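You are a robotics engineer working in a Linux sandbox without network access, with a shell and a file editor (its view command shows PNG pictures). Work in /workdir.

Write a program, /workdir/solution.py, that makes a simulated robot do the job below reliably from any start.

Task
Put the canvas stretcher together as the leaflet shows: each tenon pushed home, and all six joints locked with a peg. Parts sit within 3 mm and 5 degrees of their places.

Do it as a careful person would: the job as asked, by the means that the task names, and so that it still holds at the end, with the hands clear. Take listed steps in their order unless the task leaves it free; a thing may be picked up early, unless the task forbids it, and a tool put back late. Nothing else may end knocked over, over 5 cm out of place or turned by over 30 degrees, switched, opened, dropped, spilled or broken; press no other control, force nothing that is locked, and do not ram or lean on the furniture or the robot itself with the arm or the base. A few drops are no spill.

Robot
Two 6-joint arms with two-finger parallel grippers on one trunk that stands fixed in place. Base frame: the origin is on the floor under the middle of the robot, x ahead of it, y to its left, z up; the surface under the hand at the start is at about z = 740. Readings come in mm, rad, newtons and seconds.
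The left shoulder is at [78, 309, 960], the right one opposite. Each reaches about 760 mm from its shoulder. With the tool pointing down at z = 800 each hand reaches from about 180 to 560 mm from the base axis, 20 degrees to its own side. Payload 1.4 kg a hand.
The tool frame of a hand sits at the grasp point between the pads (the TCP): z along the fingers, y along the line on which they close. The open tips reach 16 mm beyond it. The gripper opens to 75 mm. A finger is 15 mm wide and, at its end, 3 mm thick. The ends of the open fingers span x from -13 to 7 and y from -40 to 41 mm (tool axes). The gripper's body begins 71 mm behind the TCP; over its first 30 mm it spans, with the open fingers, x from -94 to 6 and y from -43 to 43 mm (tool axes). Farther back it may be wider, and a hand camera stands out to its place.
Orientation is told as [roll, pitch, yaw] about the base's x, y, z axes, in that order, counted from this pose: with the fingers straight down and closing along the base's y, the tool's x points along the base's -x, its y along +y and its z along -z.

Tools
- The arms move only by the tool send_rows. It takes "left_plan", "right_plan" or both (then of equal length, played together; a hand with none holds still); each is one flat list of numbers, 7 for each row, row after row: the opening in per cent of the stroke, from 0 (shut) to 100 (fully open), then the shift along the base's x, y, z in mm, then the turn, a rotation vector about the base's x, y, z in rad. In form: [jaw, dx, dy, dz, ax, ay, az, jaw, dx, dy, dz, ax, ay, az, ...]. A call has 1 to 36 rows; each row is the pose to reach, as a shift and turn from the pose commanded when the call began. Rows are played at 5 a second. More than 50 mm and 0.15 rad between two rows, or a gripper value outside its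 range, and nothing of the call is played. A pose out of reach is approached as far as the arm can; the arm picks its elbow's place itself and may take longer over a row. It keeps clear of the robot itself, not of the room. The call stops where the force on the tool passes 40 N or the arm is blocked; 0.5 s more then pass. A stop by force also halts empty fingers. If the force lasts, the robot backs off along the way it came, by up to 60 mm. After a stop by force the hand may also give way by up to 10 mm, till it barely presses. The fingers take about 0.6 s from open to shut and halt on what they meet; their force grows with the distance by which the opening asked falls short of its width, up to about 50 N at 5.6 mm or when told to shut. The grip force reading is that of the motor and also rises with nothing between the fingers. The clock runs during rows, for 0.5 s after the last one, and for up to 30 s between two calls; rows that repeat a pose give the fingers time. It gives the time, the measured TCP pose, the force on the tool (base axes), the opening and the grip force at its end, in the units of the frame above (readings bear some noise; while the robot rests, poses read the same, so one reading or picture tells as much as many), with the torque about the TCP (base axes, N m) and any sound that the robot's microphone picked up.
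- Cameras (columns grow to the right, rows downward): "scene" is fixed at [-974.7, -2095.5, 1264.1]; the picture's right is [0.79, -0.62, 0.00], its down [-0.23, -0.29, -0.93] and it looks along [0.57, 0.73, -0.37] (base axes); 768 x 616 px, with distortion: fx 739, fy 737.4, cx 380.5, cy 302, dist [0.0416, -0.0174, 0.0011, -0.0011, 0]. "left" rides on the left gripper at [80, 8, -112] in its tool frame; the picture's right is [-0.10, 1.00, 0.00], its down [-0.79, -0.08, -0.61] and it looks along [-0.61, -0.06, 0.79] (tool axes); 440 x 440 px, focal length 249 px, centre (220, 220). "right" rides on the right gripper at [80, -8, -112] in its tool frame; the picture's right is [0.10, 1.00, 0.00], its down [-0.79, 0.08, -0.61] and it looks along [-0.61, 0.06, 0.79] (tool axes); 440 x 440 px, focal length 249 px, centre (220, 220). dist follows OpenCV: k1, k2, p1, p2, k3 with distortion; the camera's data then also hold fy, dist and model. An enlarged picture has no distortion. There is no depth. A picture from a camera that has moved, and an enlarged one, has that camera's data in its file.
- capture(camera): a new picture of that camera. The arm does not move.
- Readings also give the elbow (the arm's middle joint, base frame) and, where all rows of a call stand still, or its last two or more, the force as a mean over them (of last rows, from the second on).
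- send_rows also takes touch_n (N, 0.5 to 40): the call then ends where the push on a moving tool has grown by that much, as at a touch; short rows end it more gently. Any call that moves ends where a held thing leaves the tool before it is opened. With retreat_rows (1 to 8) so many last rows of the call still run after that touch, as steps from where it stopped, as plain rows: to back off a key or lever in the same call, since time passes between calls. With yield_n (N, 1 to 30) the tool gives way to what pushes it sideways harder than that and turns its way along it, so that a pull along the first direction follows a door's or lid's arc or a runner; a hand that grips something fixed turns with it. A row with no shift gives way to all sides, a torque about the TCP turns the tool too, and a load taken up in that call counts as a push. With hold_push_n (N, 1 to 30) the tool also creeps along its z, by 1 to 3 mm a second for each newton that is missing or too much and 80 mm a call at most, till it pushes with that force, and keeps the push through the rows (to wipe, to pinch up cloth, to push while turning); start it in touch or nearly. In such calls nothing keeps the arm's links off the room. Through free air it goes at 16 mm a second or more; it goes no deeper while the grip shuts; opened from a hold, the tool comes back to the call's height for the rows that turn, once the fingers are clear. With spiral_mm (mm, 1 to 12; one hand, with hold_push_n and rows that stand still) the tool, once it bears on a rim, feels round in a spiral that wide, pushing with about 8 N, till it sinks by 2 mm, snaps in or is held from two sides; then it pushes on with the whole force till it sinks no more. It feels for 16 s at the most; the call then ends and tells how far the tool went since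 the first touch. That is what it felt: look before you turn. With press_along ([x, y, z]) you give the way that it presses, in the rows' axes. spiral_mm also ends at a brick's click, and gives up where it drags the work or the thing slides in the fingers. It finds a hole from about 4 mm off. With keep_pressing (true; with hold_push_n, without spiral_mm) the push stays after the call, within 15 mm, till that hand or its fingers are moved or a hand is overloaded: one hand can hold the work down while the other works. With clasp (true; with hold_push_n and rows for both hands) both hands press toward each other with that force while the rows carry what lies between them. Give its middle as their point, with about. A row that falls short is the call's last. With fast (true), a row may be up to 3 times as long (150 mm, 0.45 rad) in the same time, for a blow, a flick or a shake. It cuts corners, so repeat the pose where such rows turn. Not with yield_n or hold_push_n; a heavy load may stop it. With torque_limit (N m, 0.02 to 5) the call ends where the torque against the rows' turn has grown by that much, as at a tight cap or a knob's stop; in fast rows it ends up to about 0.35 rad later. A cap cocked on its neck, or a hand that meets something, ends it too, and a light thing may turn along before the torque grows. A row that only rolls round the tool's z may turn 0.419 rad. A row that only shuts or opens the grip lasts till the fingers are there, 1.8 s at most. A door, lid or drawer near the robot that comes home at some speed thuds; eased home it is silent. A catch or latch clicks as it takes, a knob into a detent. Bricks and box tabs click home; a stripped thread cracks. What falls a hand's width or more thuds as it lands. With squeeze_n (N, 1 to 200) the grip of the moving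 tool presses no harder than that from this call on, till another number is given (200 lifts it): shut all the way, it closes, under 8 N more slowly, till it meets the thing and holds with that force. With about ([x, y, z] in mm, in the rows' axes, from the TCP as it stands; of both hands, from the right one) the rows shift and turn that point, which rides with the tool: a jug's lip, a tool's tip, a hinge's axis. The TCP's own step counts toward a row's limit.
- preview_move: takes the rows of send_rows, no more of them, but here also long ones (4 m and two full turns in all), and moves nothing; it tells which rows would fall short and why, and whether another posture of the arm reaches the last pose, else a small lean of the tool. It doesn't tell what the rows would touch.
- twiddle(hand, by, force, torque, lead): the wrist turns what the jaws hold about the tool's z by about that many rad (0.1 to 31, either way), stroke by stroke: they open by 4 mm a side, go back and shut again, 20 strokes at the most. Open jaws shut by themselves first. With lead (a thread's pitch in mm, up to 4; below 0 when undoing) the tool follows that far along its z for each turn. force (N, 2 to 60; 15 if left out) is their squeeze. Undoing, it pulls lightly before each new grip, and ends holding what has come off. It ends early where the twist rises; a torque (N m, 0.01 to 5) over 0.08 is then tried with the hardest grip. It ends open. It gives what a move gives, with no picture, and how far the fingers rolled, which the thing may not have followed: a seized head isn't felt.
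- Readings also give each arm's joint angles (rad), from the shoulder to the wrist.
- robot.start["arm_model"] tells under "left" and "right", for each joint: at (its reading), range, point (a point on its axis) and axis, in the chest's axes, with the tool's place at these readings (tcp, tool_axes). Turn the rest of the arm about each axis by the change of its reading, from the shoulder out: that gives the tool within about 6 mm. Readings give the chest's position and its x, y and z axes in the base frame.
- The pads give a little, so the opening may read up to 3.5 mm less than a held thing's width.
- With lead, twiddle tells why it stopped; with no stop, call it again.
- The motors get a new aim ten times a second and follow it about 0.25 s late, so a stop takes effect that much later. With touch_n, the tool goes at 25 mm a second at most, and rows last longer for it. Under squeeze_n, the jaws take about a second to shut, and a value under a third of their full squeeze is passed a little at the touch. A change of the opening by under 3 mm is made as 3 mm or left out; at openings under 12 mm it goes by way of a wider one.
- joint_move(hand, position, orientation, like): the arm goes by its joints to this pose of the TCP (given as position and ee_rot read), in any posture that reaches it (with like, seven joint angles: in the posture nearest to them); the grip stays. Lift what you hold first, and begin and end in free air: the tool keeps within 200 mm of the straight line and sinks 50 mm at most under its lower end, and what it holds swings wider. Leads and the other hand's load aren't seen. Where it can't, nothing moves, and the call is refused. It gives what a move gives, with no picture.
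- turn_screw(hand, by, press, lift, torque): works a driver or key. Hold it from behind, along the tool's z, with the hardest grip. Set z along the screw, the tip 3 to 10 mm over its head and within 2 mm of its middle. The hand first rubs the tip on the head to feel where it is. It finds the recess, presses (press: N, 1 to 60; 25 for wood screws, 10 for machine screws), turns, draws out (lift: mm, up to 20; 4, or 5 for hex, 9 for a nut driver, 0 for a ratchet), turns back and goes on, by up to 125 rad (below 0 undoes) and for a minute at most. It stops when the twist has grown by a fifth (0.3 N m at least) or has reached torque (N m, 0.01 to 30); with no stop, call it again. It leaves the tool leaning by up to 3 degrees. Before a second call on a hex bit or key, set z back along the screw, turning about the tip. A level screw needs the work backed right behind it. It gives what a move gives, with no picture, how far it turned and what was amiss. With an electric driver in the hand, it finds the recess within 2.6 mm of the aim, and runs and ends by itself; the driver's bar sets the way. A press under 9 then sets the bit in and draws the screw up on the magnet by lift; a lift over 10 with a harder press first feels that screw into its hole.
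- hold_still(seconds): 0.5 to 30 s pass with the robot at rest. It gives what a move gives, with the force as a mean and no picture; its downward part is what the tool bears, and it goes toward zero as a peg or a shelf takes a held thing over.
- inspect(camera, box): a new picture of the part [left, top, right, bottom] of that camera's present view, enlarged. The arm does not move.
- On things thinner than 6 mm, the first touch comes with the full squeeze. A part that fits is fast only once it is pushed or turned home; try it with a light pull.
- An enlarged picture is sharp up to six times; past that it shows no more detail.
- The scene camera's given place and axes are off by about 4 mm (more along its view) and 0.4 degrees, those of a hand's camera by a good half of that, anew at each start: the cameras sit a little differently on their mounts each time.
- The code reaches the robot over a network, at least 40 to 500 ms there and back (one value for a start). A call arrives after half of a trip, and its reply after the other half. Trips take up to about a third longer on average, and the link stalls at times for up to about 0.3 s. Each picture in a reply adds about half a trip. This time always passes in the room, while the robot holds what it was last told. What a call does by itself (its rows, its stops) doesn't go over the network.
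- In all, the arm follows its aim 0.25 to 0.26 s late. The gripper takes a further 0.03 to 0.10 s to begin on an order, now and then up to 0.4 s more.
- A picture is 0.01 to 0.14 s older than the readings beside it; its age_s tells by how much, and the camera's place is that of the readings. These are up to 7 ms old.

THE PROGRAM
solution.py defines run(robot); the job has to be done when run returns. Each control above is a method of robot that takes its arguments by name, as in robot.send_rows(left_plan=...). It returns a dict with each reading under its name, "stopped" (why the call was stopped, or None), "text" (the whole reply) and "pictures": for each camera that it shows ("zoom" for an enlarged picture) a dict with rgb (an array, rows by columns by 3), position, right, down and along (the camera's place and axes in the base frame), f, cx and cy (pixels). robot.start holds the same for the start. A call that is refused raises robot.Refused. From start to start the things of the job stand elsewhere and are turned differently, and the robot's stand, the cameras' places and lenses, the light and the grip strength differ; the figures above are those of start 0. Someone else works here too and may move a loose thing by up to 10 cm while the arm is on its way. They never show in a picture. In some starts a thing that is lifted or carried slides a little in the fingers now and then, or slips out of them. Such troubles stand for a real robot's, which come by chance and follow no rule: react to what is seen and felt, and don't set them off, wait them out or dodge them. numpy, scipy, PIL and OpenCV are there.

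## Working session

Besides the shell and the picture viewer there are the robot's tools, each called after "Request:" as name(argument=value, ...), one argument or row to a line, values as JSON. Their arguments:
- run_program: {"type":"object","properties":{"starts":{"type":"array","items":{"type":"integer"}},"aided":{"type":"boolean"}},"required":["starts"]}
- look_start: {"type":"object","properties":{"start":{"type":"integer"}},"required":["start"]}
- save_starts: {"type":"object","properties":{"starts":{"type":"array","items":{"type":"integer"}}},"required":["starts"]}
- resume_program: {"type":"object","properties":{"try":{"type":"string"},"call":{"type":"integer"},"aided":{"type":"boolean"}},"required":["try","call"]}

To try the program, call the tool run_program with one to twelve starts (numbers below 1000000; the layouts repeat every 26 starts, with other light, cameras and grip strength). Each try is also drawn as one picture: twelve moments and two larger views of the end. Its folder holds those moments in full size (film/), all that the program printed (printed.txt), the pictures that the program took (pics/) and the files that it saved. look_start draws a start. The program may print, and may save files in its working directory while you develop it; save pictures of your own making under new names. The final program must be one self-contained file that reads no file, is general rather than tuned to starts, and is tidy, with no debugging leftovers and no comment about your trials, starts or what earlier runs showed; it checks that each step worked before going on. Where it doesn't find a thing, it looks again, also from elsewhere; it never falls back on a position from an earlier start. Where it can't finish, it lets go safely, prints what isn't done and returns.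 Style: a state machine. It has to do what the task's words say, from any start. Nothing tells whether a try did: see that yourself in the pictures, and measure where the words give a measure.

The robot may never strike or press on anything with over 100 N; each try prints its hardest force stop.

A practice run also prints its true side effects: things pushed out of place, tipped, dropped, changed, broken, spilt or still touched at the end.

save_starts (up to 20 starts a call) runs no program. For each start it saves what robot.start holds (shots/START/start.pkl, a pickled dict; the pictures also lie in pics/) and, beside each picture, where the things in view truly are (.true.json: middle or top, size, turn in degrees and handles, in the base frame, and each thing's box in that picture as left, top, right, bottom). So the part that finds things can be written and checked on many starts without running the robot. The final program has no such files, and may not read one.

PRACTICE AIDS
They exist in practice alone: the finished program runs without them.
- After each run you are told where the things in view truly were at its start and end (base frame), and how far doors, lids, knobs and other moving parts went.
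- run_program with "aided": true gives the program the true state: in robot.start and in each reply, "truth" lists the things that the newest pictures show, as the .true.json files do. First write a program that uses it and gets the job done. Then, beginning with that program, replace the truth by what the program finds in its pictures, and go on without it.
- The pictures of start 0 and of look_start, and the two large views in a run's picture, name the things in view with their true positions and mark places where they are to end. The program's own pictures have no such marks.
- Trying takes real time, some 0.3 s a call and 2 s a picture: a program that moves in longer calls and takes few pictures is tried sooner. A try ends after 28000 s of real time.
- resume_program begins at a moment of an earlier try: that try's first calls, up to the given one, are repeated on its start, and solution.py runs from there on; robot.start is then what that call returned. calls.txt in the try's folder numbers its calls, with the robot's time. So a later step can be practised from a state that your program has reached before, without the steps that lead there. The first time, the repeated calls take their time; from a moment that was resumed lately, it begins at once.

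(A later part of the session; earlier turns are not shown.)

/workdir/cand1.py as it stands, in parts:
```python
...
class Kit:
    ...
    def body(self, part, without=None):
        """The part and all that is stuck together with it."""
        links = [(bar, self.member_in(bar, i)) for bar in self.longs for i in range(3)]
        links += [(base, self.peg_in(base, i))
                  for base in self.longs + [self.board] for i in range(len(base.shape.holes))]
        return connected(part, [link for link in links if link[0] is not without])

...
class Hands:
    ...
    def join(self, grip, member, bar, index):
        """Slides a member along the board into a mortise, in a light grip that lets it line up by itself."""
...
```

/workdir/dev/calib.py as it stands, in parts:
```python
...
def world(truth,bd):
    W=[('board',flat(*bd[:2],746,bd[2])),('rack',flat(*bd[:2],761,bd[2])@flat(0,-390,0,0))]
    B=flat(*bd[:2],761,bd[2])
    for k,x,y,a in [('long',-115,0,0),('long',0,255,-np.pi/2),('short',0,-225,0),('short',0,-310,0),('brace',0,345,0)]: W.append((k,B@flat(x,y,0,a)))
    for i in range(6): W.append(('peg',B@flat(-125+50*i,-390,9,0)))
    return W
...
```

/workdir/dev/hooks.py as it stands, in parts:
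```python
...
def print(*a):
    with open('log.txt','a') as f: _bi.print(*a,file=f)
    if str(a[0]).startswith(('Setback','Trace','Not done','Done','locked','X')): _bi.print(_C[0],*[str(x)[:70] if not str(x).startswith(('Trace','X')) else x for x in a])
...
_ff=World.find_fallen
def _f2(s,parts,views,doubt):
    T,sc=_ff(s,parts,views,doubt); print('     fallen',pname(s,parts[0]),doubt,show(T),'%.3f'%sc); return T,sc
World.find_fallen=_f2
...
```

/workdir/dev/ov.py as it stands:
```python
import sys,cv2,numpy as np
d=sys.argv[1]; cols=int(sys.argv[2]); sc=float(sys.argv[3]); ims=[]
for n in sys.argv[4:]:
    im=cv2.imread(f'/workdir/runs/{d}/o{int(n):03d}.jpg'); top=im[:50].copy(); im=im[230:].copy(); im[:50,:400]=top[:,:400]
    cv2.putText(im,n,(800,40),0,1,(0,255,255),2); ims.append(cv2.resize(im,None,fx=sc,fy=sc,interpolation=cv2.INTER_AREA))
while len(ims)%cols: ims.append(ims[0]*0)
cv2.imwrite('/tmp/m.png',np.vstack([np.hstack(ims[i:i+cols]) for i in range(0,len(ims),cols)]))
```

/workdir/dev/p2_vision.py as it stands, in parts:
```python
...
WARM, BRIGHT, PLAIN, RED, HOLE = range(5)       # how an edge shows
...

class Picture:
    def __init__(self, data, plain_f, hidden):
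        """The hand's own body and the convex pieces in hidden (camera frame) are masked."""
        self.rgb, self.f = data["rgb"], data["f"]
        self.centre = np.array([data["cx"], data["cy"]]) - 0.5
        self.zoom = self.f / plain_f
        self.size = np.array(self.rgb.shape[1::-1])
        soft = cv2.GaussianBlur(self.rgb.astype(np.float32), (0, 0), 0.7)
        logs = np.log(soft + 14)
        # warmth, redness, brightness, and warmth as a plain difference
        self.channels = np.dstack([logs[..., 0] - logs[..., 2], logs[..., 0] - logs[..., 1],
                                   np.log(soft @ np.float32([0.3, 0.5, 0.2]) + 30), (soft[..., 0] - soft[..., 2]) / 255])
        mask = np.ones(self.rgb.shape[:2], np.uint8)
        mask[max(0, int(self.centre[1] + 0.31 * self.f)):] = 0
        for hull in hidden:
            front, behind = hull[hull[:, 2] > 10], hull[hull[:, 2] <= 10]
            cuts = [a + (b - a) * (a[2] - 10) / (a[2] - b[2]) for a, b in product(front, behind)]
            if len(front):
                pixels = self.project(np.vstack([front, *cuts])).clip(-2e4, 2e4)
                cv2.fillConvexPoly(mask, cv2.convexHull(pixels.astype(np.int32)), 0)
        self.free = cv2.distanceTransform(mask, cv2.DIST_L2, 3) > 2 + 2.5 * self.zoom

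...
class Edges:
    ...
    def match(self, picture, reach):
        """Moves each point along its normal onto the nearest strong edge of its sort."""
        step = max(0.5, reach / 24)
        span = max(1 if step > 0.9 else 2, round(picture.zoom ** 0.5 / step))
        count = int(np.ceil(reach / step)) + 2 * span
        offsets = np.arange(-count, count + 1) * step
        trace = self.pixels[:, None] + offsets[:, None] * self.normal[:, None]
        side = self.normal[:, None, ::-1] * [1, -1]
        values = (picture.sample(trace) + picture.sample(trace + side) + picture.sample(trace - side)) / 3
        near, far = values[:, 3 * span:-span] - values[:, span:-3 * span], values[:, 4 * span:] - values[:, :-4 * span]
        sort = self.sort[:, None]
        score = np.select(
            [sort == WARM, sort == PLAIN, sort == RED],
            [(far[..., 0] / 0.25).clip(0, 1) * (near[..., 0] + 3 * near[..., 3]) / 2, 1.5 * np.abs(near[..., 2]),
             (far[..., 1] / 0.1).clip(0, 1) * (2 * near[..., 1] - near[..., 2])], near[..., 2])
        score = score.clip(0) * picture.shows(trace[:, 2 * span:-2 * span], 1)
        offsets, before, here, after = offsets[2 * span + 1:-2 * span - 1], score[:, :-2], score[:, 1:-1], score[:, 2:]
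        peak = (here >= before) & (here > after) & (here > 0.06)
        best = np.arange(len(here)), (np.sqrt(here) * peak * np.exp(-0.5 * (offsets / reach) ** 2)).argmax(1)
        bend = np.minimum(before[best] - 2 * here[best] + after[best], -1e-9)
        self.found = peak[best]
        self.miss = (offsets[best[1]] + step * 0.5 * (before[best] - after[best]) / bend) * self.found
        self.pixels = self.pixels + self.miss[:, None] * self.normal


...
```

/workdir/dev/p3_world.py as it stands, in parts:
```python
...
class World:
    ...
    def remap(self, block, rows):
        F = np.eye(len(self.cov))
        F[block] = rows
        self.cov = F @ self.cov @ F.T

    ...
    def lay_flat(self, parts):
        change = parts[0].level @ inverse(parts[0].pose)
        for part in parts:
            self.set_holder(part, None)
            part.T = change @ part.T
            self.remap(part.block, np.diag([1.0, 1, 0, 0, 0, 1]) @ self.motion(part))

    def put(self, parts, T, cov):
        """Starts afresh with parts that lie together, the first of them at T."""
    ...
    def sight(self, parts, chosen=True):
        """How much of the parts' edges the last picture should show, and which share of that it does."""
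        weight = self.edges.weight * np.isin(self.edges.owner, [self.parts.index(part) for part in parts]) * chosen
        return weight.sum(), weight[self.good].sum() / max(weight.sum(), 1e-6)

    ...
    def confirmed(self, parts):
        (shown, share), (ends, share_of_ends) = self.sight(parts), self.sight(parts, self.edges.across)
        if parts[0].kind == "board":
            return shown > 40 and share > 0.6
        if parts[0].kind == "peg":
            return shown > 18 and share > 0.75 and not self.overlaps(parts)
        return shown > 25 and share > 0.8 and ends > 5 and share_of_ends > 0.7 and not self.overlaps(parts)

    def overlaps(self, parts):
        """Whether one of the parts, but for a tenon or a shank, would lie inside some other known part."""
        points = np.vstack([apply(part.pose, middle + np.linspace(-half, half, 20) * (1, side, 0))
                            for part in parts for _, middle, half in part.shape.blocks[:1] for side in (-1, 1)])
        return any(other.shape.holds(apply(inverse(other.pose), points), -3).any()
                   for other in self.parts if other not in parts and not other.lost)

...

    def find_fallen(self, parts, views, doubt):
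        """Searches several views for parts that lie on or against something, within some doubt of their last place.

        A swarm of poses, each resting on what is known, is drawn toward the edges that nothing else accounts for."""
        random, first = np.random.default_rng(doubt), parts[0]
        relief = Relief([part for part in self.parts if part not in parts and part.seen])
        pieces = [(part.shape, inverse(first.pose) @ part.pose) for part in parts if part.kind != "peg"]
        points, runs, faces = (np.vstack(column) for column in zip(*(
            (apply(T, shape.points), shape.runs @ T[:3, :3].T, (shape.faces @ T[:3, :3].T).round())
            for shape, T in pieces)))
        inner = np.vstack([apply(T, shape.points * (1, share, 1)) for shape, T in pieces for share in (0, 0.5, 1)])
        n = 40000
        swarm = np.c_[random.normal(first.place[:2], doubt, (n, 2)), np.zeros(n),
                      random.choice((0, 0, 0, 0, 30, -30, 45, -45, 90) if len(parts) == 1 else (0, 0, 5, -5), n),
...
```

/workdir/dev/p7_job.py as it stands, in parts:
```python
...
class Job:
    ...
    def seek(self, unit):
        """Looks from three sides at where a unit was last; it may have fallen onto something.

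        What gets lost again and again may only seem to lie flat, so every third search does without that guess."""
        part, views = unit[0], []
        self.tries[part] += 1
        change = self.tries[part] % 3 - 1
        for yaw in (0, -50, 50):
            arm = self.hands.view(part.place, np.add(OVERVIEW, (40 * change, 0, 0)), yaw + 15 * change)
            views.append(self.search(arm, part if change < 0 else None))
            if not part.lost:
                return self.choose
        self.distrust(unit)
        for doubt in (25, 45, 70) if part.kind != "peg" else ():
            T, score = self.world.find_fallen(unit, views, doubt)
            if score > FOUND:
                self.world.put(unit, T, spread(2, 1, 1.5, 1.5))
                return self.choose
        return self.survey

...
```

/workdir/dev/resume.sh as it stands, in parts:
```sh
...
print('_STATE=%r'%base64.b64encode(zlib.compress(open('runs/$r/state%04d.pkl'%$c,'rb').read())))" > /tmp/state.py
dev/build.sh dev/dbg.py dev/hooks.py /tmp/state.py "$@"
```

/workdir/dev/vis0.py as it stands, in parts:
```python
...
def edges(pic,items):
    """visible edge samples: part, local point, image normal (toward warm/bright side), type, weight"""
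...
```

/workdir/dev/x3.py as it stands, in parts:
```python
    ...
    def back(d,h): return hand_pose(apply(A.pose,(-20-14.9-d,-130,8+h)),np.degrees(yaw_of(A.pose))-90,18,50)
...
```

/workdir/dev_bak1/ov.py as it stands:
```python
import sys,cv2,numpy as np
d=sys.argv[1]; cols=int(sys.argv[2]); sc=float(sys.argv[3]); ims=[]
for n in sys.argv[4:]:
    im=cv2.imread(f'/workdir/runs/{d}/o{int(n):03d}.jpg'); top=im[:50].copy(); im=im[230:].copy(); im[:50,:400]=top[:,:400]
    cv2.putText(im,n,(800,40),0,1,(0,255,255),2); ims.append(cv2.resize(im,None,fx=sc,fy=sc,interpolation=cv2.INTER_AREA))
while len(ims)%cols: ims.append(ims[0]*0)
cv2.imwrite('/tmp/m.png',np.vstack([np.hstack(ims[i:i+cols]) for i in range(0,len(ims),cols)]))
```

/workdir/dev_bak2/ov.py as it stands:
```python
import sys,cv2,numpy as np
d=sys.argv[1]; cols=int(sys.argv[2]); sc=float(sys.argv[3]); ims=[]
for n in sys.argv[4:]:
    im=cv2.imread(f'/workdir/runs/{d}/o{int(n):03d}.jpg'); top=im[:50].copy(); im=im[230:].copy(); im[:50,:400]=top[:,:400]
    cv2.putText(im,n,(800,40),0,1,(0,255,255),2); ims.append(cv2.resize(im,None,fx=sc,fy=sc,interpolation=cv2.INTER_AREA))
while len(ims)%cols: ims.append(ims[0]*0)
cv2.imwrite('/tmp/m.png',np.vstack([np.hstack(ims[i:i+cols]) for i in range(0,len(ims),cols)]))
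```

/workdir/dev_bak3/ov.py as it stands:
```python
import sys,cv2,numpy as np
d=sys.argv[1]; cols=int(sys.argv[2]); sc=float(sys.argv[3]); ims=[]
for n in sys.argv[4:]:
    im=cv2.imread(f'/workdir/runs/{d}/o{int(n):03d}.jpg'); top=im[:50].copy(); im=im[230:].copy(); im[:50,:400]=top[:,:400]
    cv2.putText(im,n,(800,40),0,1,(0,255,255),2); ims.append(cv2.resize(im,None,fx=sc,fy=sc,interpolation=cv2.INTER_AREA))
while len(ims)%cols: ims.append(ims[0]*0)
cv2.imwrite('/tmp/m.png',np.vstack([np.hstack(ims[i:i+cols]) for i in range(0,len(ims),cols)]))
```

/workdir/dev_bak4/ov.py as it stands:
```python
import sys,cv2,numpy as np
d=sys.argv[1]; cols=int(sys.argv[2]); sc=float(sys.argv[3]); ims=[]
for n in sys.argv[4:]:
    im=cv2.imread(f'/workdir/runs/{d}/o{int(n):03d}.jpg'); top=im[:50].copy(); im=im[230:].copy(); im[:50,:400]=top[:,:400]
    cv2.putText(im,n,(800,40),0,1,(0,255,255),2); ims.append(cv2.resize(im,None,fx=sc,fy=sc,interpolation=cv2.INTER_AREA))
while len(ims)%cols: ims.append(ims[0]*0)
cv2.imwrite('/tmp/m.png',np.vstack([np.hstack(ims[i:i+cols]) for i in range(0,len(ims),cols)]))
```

```bash
cd /workdir && python3 dev/ov.py 039_start6234 3 0.55 3 20 36 56 57 66
```

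```text
(no output)
```

View /tmp/m.png

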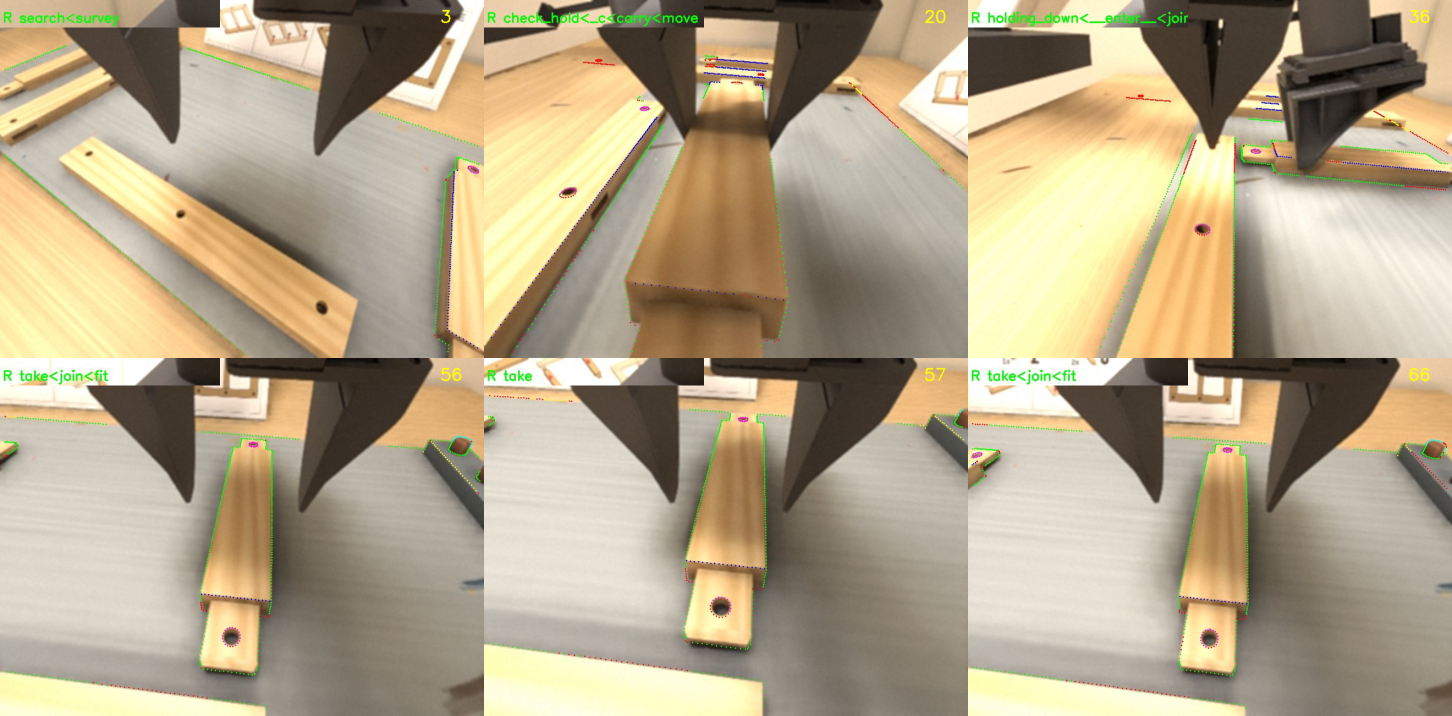

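```bash
cd /workdir && cat > dev/bright2.py <<'E'
import numpy as np, glob, cv2
rows=[]
for d in sorted(glob.glob('shots/*')):
    for side in ('left','right'):
        f=d+'/pics/000_%s.png'%side
        a=cv2.imread(f)
        if a is None: continue
        a=cv2.GaussianBlur(a[...,::-1].astype(np.float32),(0,0),1)[:280].reshape(-1,3)
        w=np.log((a[:,0]+14)/(a[:,2]+14))
        wd=a[(w>0.28)&(a[:,0]>90)]
        if len(wd)<500: continue
        rows.append((np.percentile(wd[:,1],90),np.percentile(wd[:,2],90),np.percentile(wd[:,0],90),(wd[:,0]>250).mean(),d[6:],side))
rows.sort(reverse=True)
print(len(rows))
for r in rows[:16]+rows[-6:]: print('G %.0f B %.0f R %.0f clip %.2f %s %s'%r)
print([ (r[4],r[5],i) for i,r in enumerate(rows) if r[4] in ('6234','2066')])
E
python3 dev/bright2.py
```

```text
212
G 242 B 175 R 254 clip 0.43 20038 left
G 239 B 163 R 254 clip 0.51 20051 right
G 234 B 154 R 254 clip 0.37 20048 right
G 231 B 162 R 254 clip 0.28 20024 left
G 224 B 165 R 253 clip 0.19 20038 right
G 223 B 155 R 254 clip 0.29 20037 left
G 222 B 156 R 254 clip 0.20 20021 right
G 217 B 155 R 253 clip 0.17 2066 left
G 217 B 158 R 253 clip 0.15 20074 left
G 217 B 139 R 254 clip 0.35 20074 right
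G 217 B 165 R 247 clip 0.05 23 left
G 214 B 135 R 251 clip 0.14 20056 left
G 212 B 153 R 249 clip 0.07 20013 left
G 212 B 148 R 255 clip 0.34 6234 right
G 211 B 137 R 253 clip 0.18 20025 left
G 209 B 143 R 252 clip 0.14 20056 right
G 140 B 99 R 172 clip 0.00 20007 left
G 138 B 93 R 165 clip 0.00 21 right
G 135 B 88 R 170 clip 0.00 11 right
G 133 B 86 R 169 clip 0.00 20027 right
G 132 B 87 R 166 clip 0.00 20006 right
G 128 B 87 R 153 clip 0.00 20049 right
[('2066', 'left', 7), ('6234', 'right', 13), ('2066', 'right', 142), ('6234', 'left', 150)]
```

```bash
cd /workdir && python3 -c "
import cv2,numpy as np
L=[('20038','left'),('20051','right'),('20048','right'),('20024','left'),('20037','left'),('6234','right'),('20049','right'),('20006','right')]
ims=[cv2.putText(np.ascontiguousarray(cv2.imread('shots/%s/pics/000_%s.png'%k)[::-1,::-1]),' '.join(k),(5,20),0,0.7,(0,255,0),2) for k in L]
cv2.imwrite('/tmp/m.png',cv2.resize(np.vstack([np.hstack(ims[:4]),np.hstack(ims[4:])]),None,fx=.85,fy=.85,interpolation=cv2.INTER_AREA))
"; cat dev/ed.py; ls dev/old; head -50 dev/off2.py
```

```text
def sub(f,*pairs):
    f='/workdir/dev/'+f; s=open(f).read()
    for a,b in pairs:
        if isinstance(a,tuple):
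            i=s.index(a[0]); j=s.index(a[1],i) if a[1] else len(s); s=s[:i]+b+s[j:]
        else:
            assert s.count(a)==1,(f,a,s.count(a)); s=s.replace(a,b)
    open(f,'w').write(s)
dbg.py
p1_geom.py
p2_vision.py
p3_world.py
p4_arm.py
xh.py
import sys,pickle,json,time,os,glob
src=''.join(open(f).read() for f in sorted(glob.glob('/workdir/dev/p[1-5]_*.py')))+open('/workdir/dev/dbg.py').read()
exec(compile(src,'sol','exec'))
class Fake:
    def __init__(s,start): s.start=start
def desc(g,T):
    H=T@g.hold; h=g.hold
    tilt=np.degrees(np.arccos(-h[2,2]))
    return '%s off %.0f tilt %.0f room %.2f'%(g.arm.side,h[0,3],tilt,g.arm.chain.room(g.arm.chain.solve(H)))
def test(bx,by,byaw):
    start,log=pickle.load(open(f'/workdir/runs/016_start2/log.pkl','rb'))
    w=World(); L,R=[Arm(Fake(start),w,s) for s in ('left','right')]; k=Kit(w)
    B=flat(bx,by,BOARD_TOP,byaw)
    def st(p,T): p.T=T; p.lost=False
    st(k.board,B); A,Bb=k.longs; s1,s2,br=k.members
    st(A,B@flat(-115,0,9,-90)); st(Bb,B@flat(0,255,9,180)); st(s1,B@flat(0,-225,9)); st(s2,B@flat(0,-310,9)); st(br,B@flat(0,345,9))
    for i,p in enumerate(k.pegs): w.pin(p,k.board,i)
    def go(name,part,goals,last=None):
        for _ in range(4):
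            t=time.time(); body=k.body(part); leg=k.route(body,goals,last)
            print(' ',name,desc(leg.grip,part.pose),'->',show(leg.goal),desc(leg.grip,leg.goal),'corners',len(k.way(body,leg.grip,part.pose,leg.goal)),'%.1fs'%(time.time()-t))
            ch=leg.goal@inverse(part.pose)
            for p in body: p.T=ch@p.T
            if leg.final: return leg
    def peg(bar,i):
        p=min((p for p in k.pegs if p in k.body(k.board)),key=lambda p:p.place[0])
        g,y0,y1=k.peg_grip(p,bar.hole(i)); print('  peg',desc(g,flat(*p.place,y0)),y0,'->',desc(g,flat(*bar.hole(i),y1)),y1); w.pin(p,bar,i)
    print(bx,by,byaw)
    go('A',A,[k.work_place(A)])
    for m,i in ((s1,0),(s2,2),(br,1)):
        print('   backers',[round(a.chain.room(a.chain.solve(backing(a,A.pose,i))),2) for a in (L,R)])
        goal=seat(A.pose,i,STAND_OFF); 
        last=[g for g in k.grips([m],(-10,0,10)) if g.arm.other.strain(backing(g.arm.other,A.pose,i))<np.inf]
        go(m.kind,m,[goal,goal@flat(yaw=180)],last); m.T=seat(A.pose,i)
    for i in (2,1,0): peg(A,i)
    W=k.work_place(Bb)
    go('U',br,[seat(W,1,STAND_OFF)@flat(yaw=180)])
    go('B',Bb,[W])
    leg=go('U',br,[seat(W,1,STAND_OFF)@flat(yaw=180)],k.grips(k.body(br),(-10,0,10)))
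    ch=seat(W,1)@flat(yaw=180)@inverse(br.pose)
    for p in k.body(br): p.T=ch@p.T
    for i in (2,1,0): peg(Bb,i)
for a in ((555,27,0),(572,89,-2))[int(sys.argv[1]):int(sys.argv[1])+1]: test(*a)
```

View /tmp/m.png

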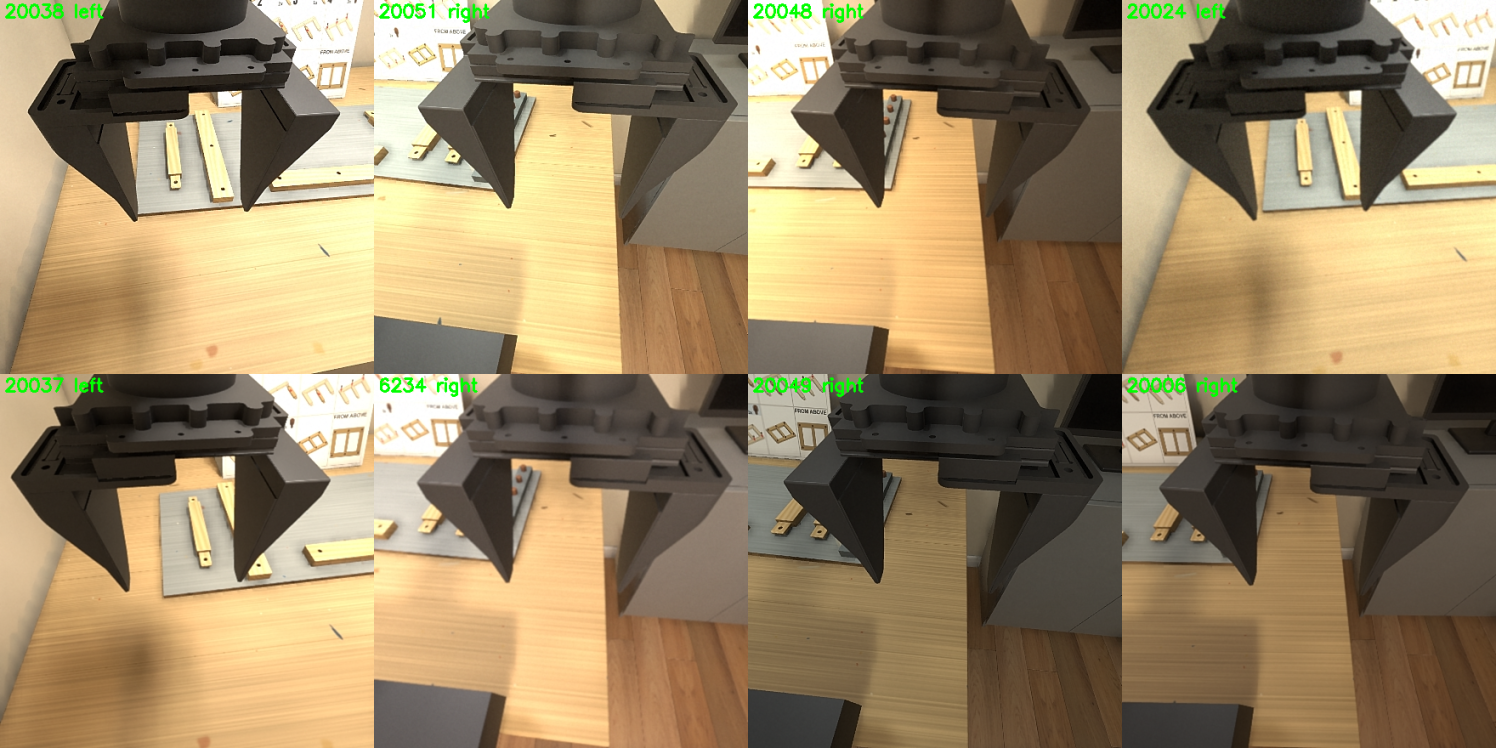

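```bash
cd /workdir && cat > dev/declip.py <<'E'
import numpy as np, cv2, glob, sys
def restore(rgb):
    rgb=rgb.astype(np.float32); blue=rgb[...,2:]
    burnt=((rgb[...,1:2]-236)/14).clip(0,1)
    return rgb+burnt*(np.minimum(blue+4*(rgb-blue),blue*np.float32([1.7,1.4,1]))-rgb).clip(0)
def warmth(rgb):
    s=cv2.GaussianBlur(rgb.astype(np.float32),(0,0),0.7); l=np.log(s+14); return l[...,0]-l[...,2]
cols=[]
for f in sys.argv[1:]:
    a=cv2.imread(f)[::-1,::-1,::-1]
    g=lambda w: cv2.applyColorMap(((w+0.1)*255/0.9).clip(0,255).astype(np.uint8),cv2.COLORMAP_TURBO)
    cols.append(np.vstack([a[120:,:,::-1],g(warmth(a))[120:],g(warmth(restore(a)))[120:]]))
cv2.imwrite('/tmp/m.png',cv2.resize(np.hstack(cols),None,fx=.85,fy=.85,interpolation=cv2.INTER_AREA))
E
python3 - <<'E'
import glob,cv2,numpy as np
r=[]
for f in sorted(glob.glob('/workdir/runs/039_start6234/pics/*_right.png')):
    a=cv2.imread(f)[:300]; r.append(((a[...,1]>250).mean(),f))
r.sort(reverse=True); print(*[(round(x,2),f[-13:]) for x,f in r[:12]])
E
python3 dev/declip.py $(python3 - <<'E'
import glob,cv2,numpy as np
r=[]
for f in sorted(glob.glob('/workdir/runs/039_start6234/pics/*_right.png')):
    a=cv2.imread(f)[:300]; r.append(((a[...,1]>250).mean(),f))
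r.sort(reverse=True); print(r[0][1],r[4][1],r[12][1])
E
) shots/20038/pics/000_left.png
```

```text
(np.float64(0.32), '204_right.png') (np.float64(0.19), '911_right.png') (np.float64(0.18), '926_right.png') (np.float64(0.17), '471_right.png') (np.float64(0.17), '373_right.png') (np.float64(0.17), '109_right.png') (np.float64(0.16), '371_right.png') (np.float64(0.16), '537_right.png') (np.float64(0.16), '639_right.png') (np.float64(0.16), '207_right.png') (np.float64(0.15), '872_right.png') (np.float64(0.15), '069_right.png')
```

View /tmp/m.png

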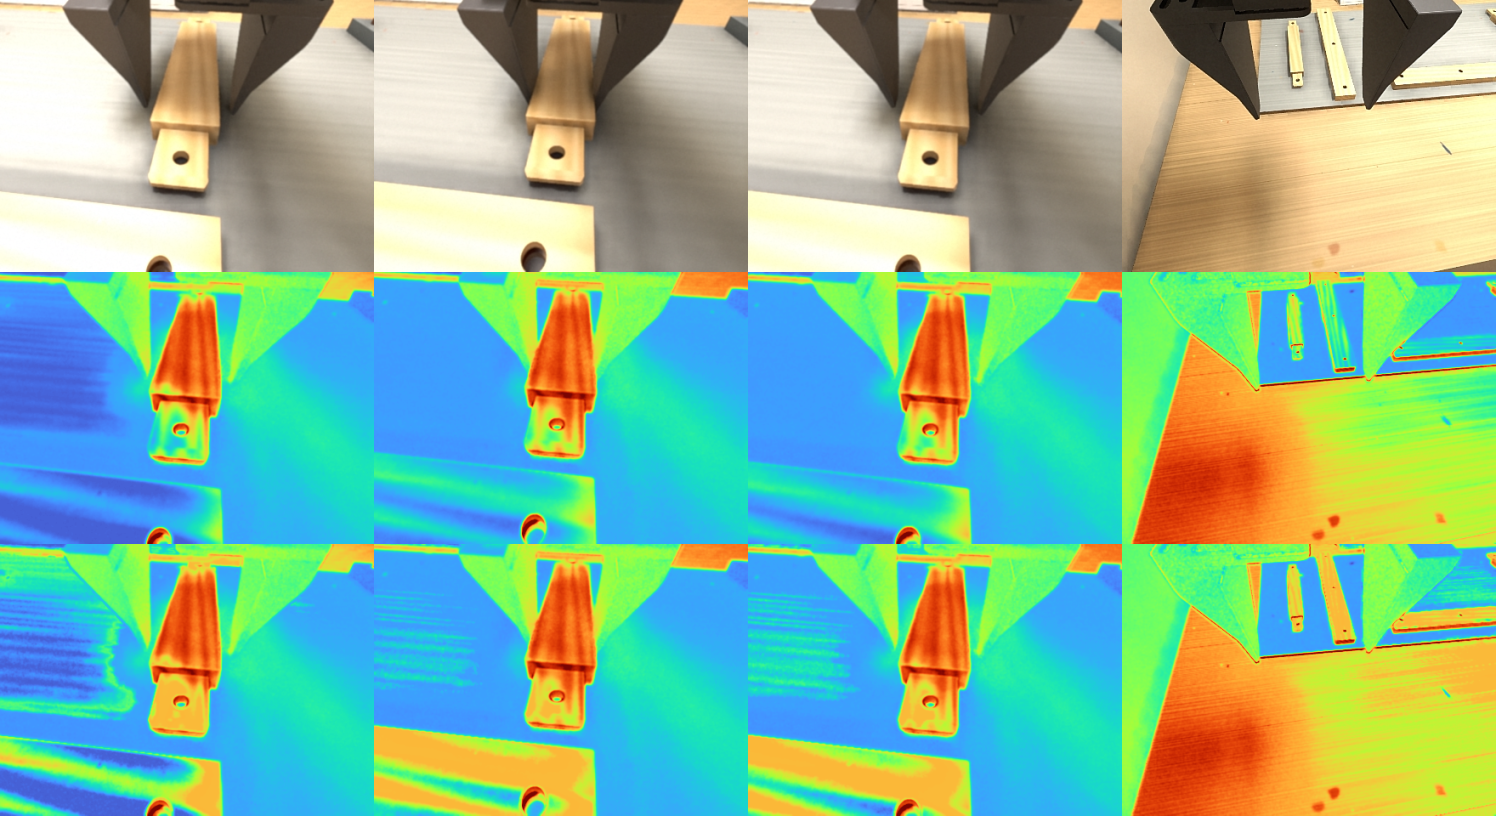

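```bash
cd /workdir && cp -r dev dev_bak5 && python3 - <<'E'
import sys; sys.path.insert(0,'dev'); from ed import sub
sub('p2_vision.py',
("""class Picture:
    def __init__""","""def unclipped(rgb):
    \"\"\"Gives overexposed wood, whose red and green are cut off, its colour back.\"\"\"
    rgb = rgb.astype(np.float32)
    green, blue = rgb[..., 1:2], rgb[..., 2:]
    wood = np.minimum(blue + 3.5 * (rgb - blue), blue * np.float32([1.7, 1.4, 1]))
    return rgb + ((green - 242) / 10).clip(0, 1) * (wood - rgb).clip(0)


class Picture:
    def __init__"""),
("cv2.GaussianBlur(self.rgb.astype(np.float32), (0, 0), 0.7)","cv2.GaussianBlur(unclipped(self.rgb), (0, 0), 0.7)"),
(("""        sort = self.sort[:, None]
        score = np.select(""","        score = score.clip(0)"),
"""        sort, glaring = self.sort[:, None], ((np.exp(values[:, 4 * span:, 2]) - 255) / 15).clip(0, 1)
        warm = np.maximum((far[..., 0] / 0.25).clip(0, 1) * (near[..., 0] + 3 * near[..., 3]) / 2, glaring * near[..., 2])
        red = (far[..., 1] / 0.1).clip(0, 1) * (2 * near[..., 1] - near[..., 2])
        score = np.select([sort == WARM, sort == RED, sort == PLAIN], [warm, red, 1.5 * np.abs(near[..., 2])], near[..., 2])
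"""))
sub('p3_world.py',
("""            part.T = change @ part.T
            self.remap(part.block, np.diag""","""            part.T = change @ part.T
            if part.kind != "peg":
                part.T = part.level
            self.remap(part.block, np.diag"""),
("""        return shown > 25 and share > 0.8 and ends > 5 and share_of_ends > 0.7 and not self.overlaps(parts)
""","""        tips, share_of_tips = self.sight(parts, self.edges.across & (self.edges.sort != HOLE))   # holes look all alike
        return (shown > 25 and share > 0.8 and ends > 5 and share_of_ends > 0.7 and tips * share_of_tips > 2
                and not self.overlaps(parts))
"""),
("def find_fallen(self, parts, views, doubt):","def find_fallen(self, parts, joined, views, doubt):"),
("if part not in parts and part.seen])","if part not in parts + joined and part.seen])"))
sub('p7_job.py',("self.world.find_fallen(unit, views, doubt)","self.world.find_fallen(unit, self.kit.body(part), views, doubt)"))
sub('hooks.py',("def _f2(s,parts,views,doubt):\n    T,sc=_ff(s,parts,views,doubt)","def _f2(s,parts,joined,views,doubt):\n    T,sc=_ff(s,parts,joined,views,doubt)"))
E
dev/build.sh && python3 dev/lint.py; dev/build.sh dev/dbg.py dev/hooks.py
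```

```text
undefined set()
used once []
attrs? ['Refused', '_replace', 'as_matrix', 'as_rotvec', 'capture', 'choice', 'default_rng', 'from_euler', 'from_matrix', 'hold', 'query', 'send_rows', 'stop']
long [] lines 1911
```

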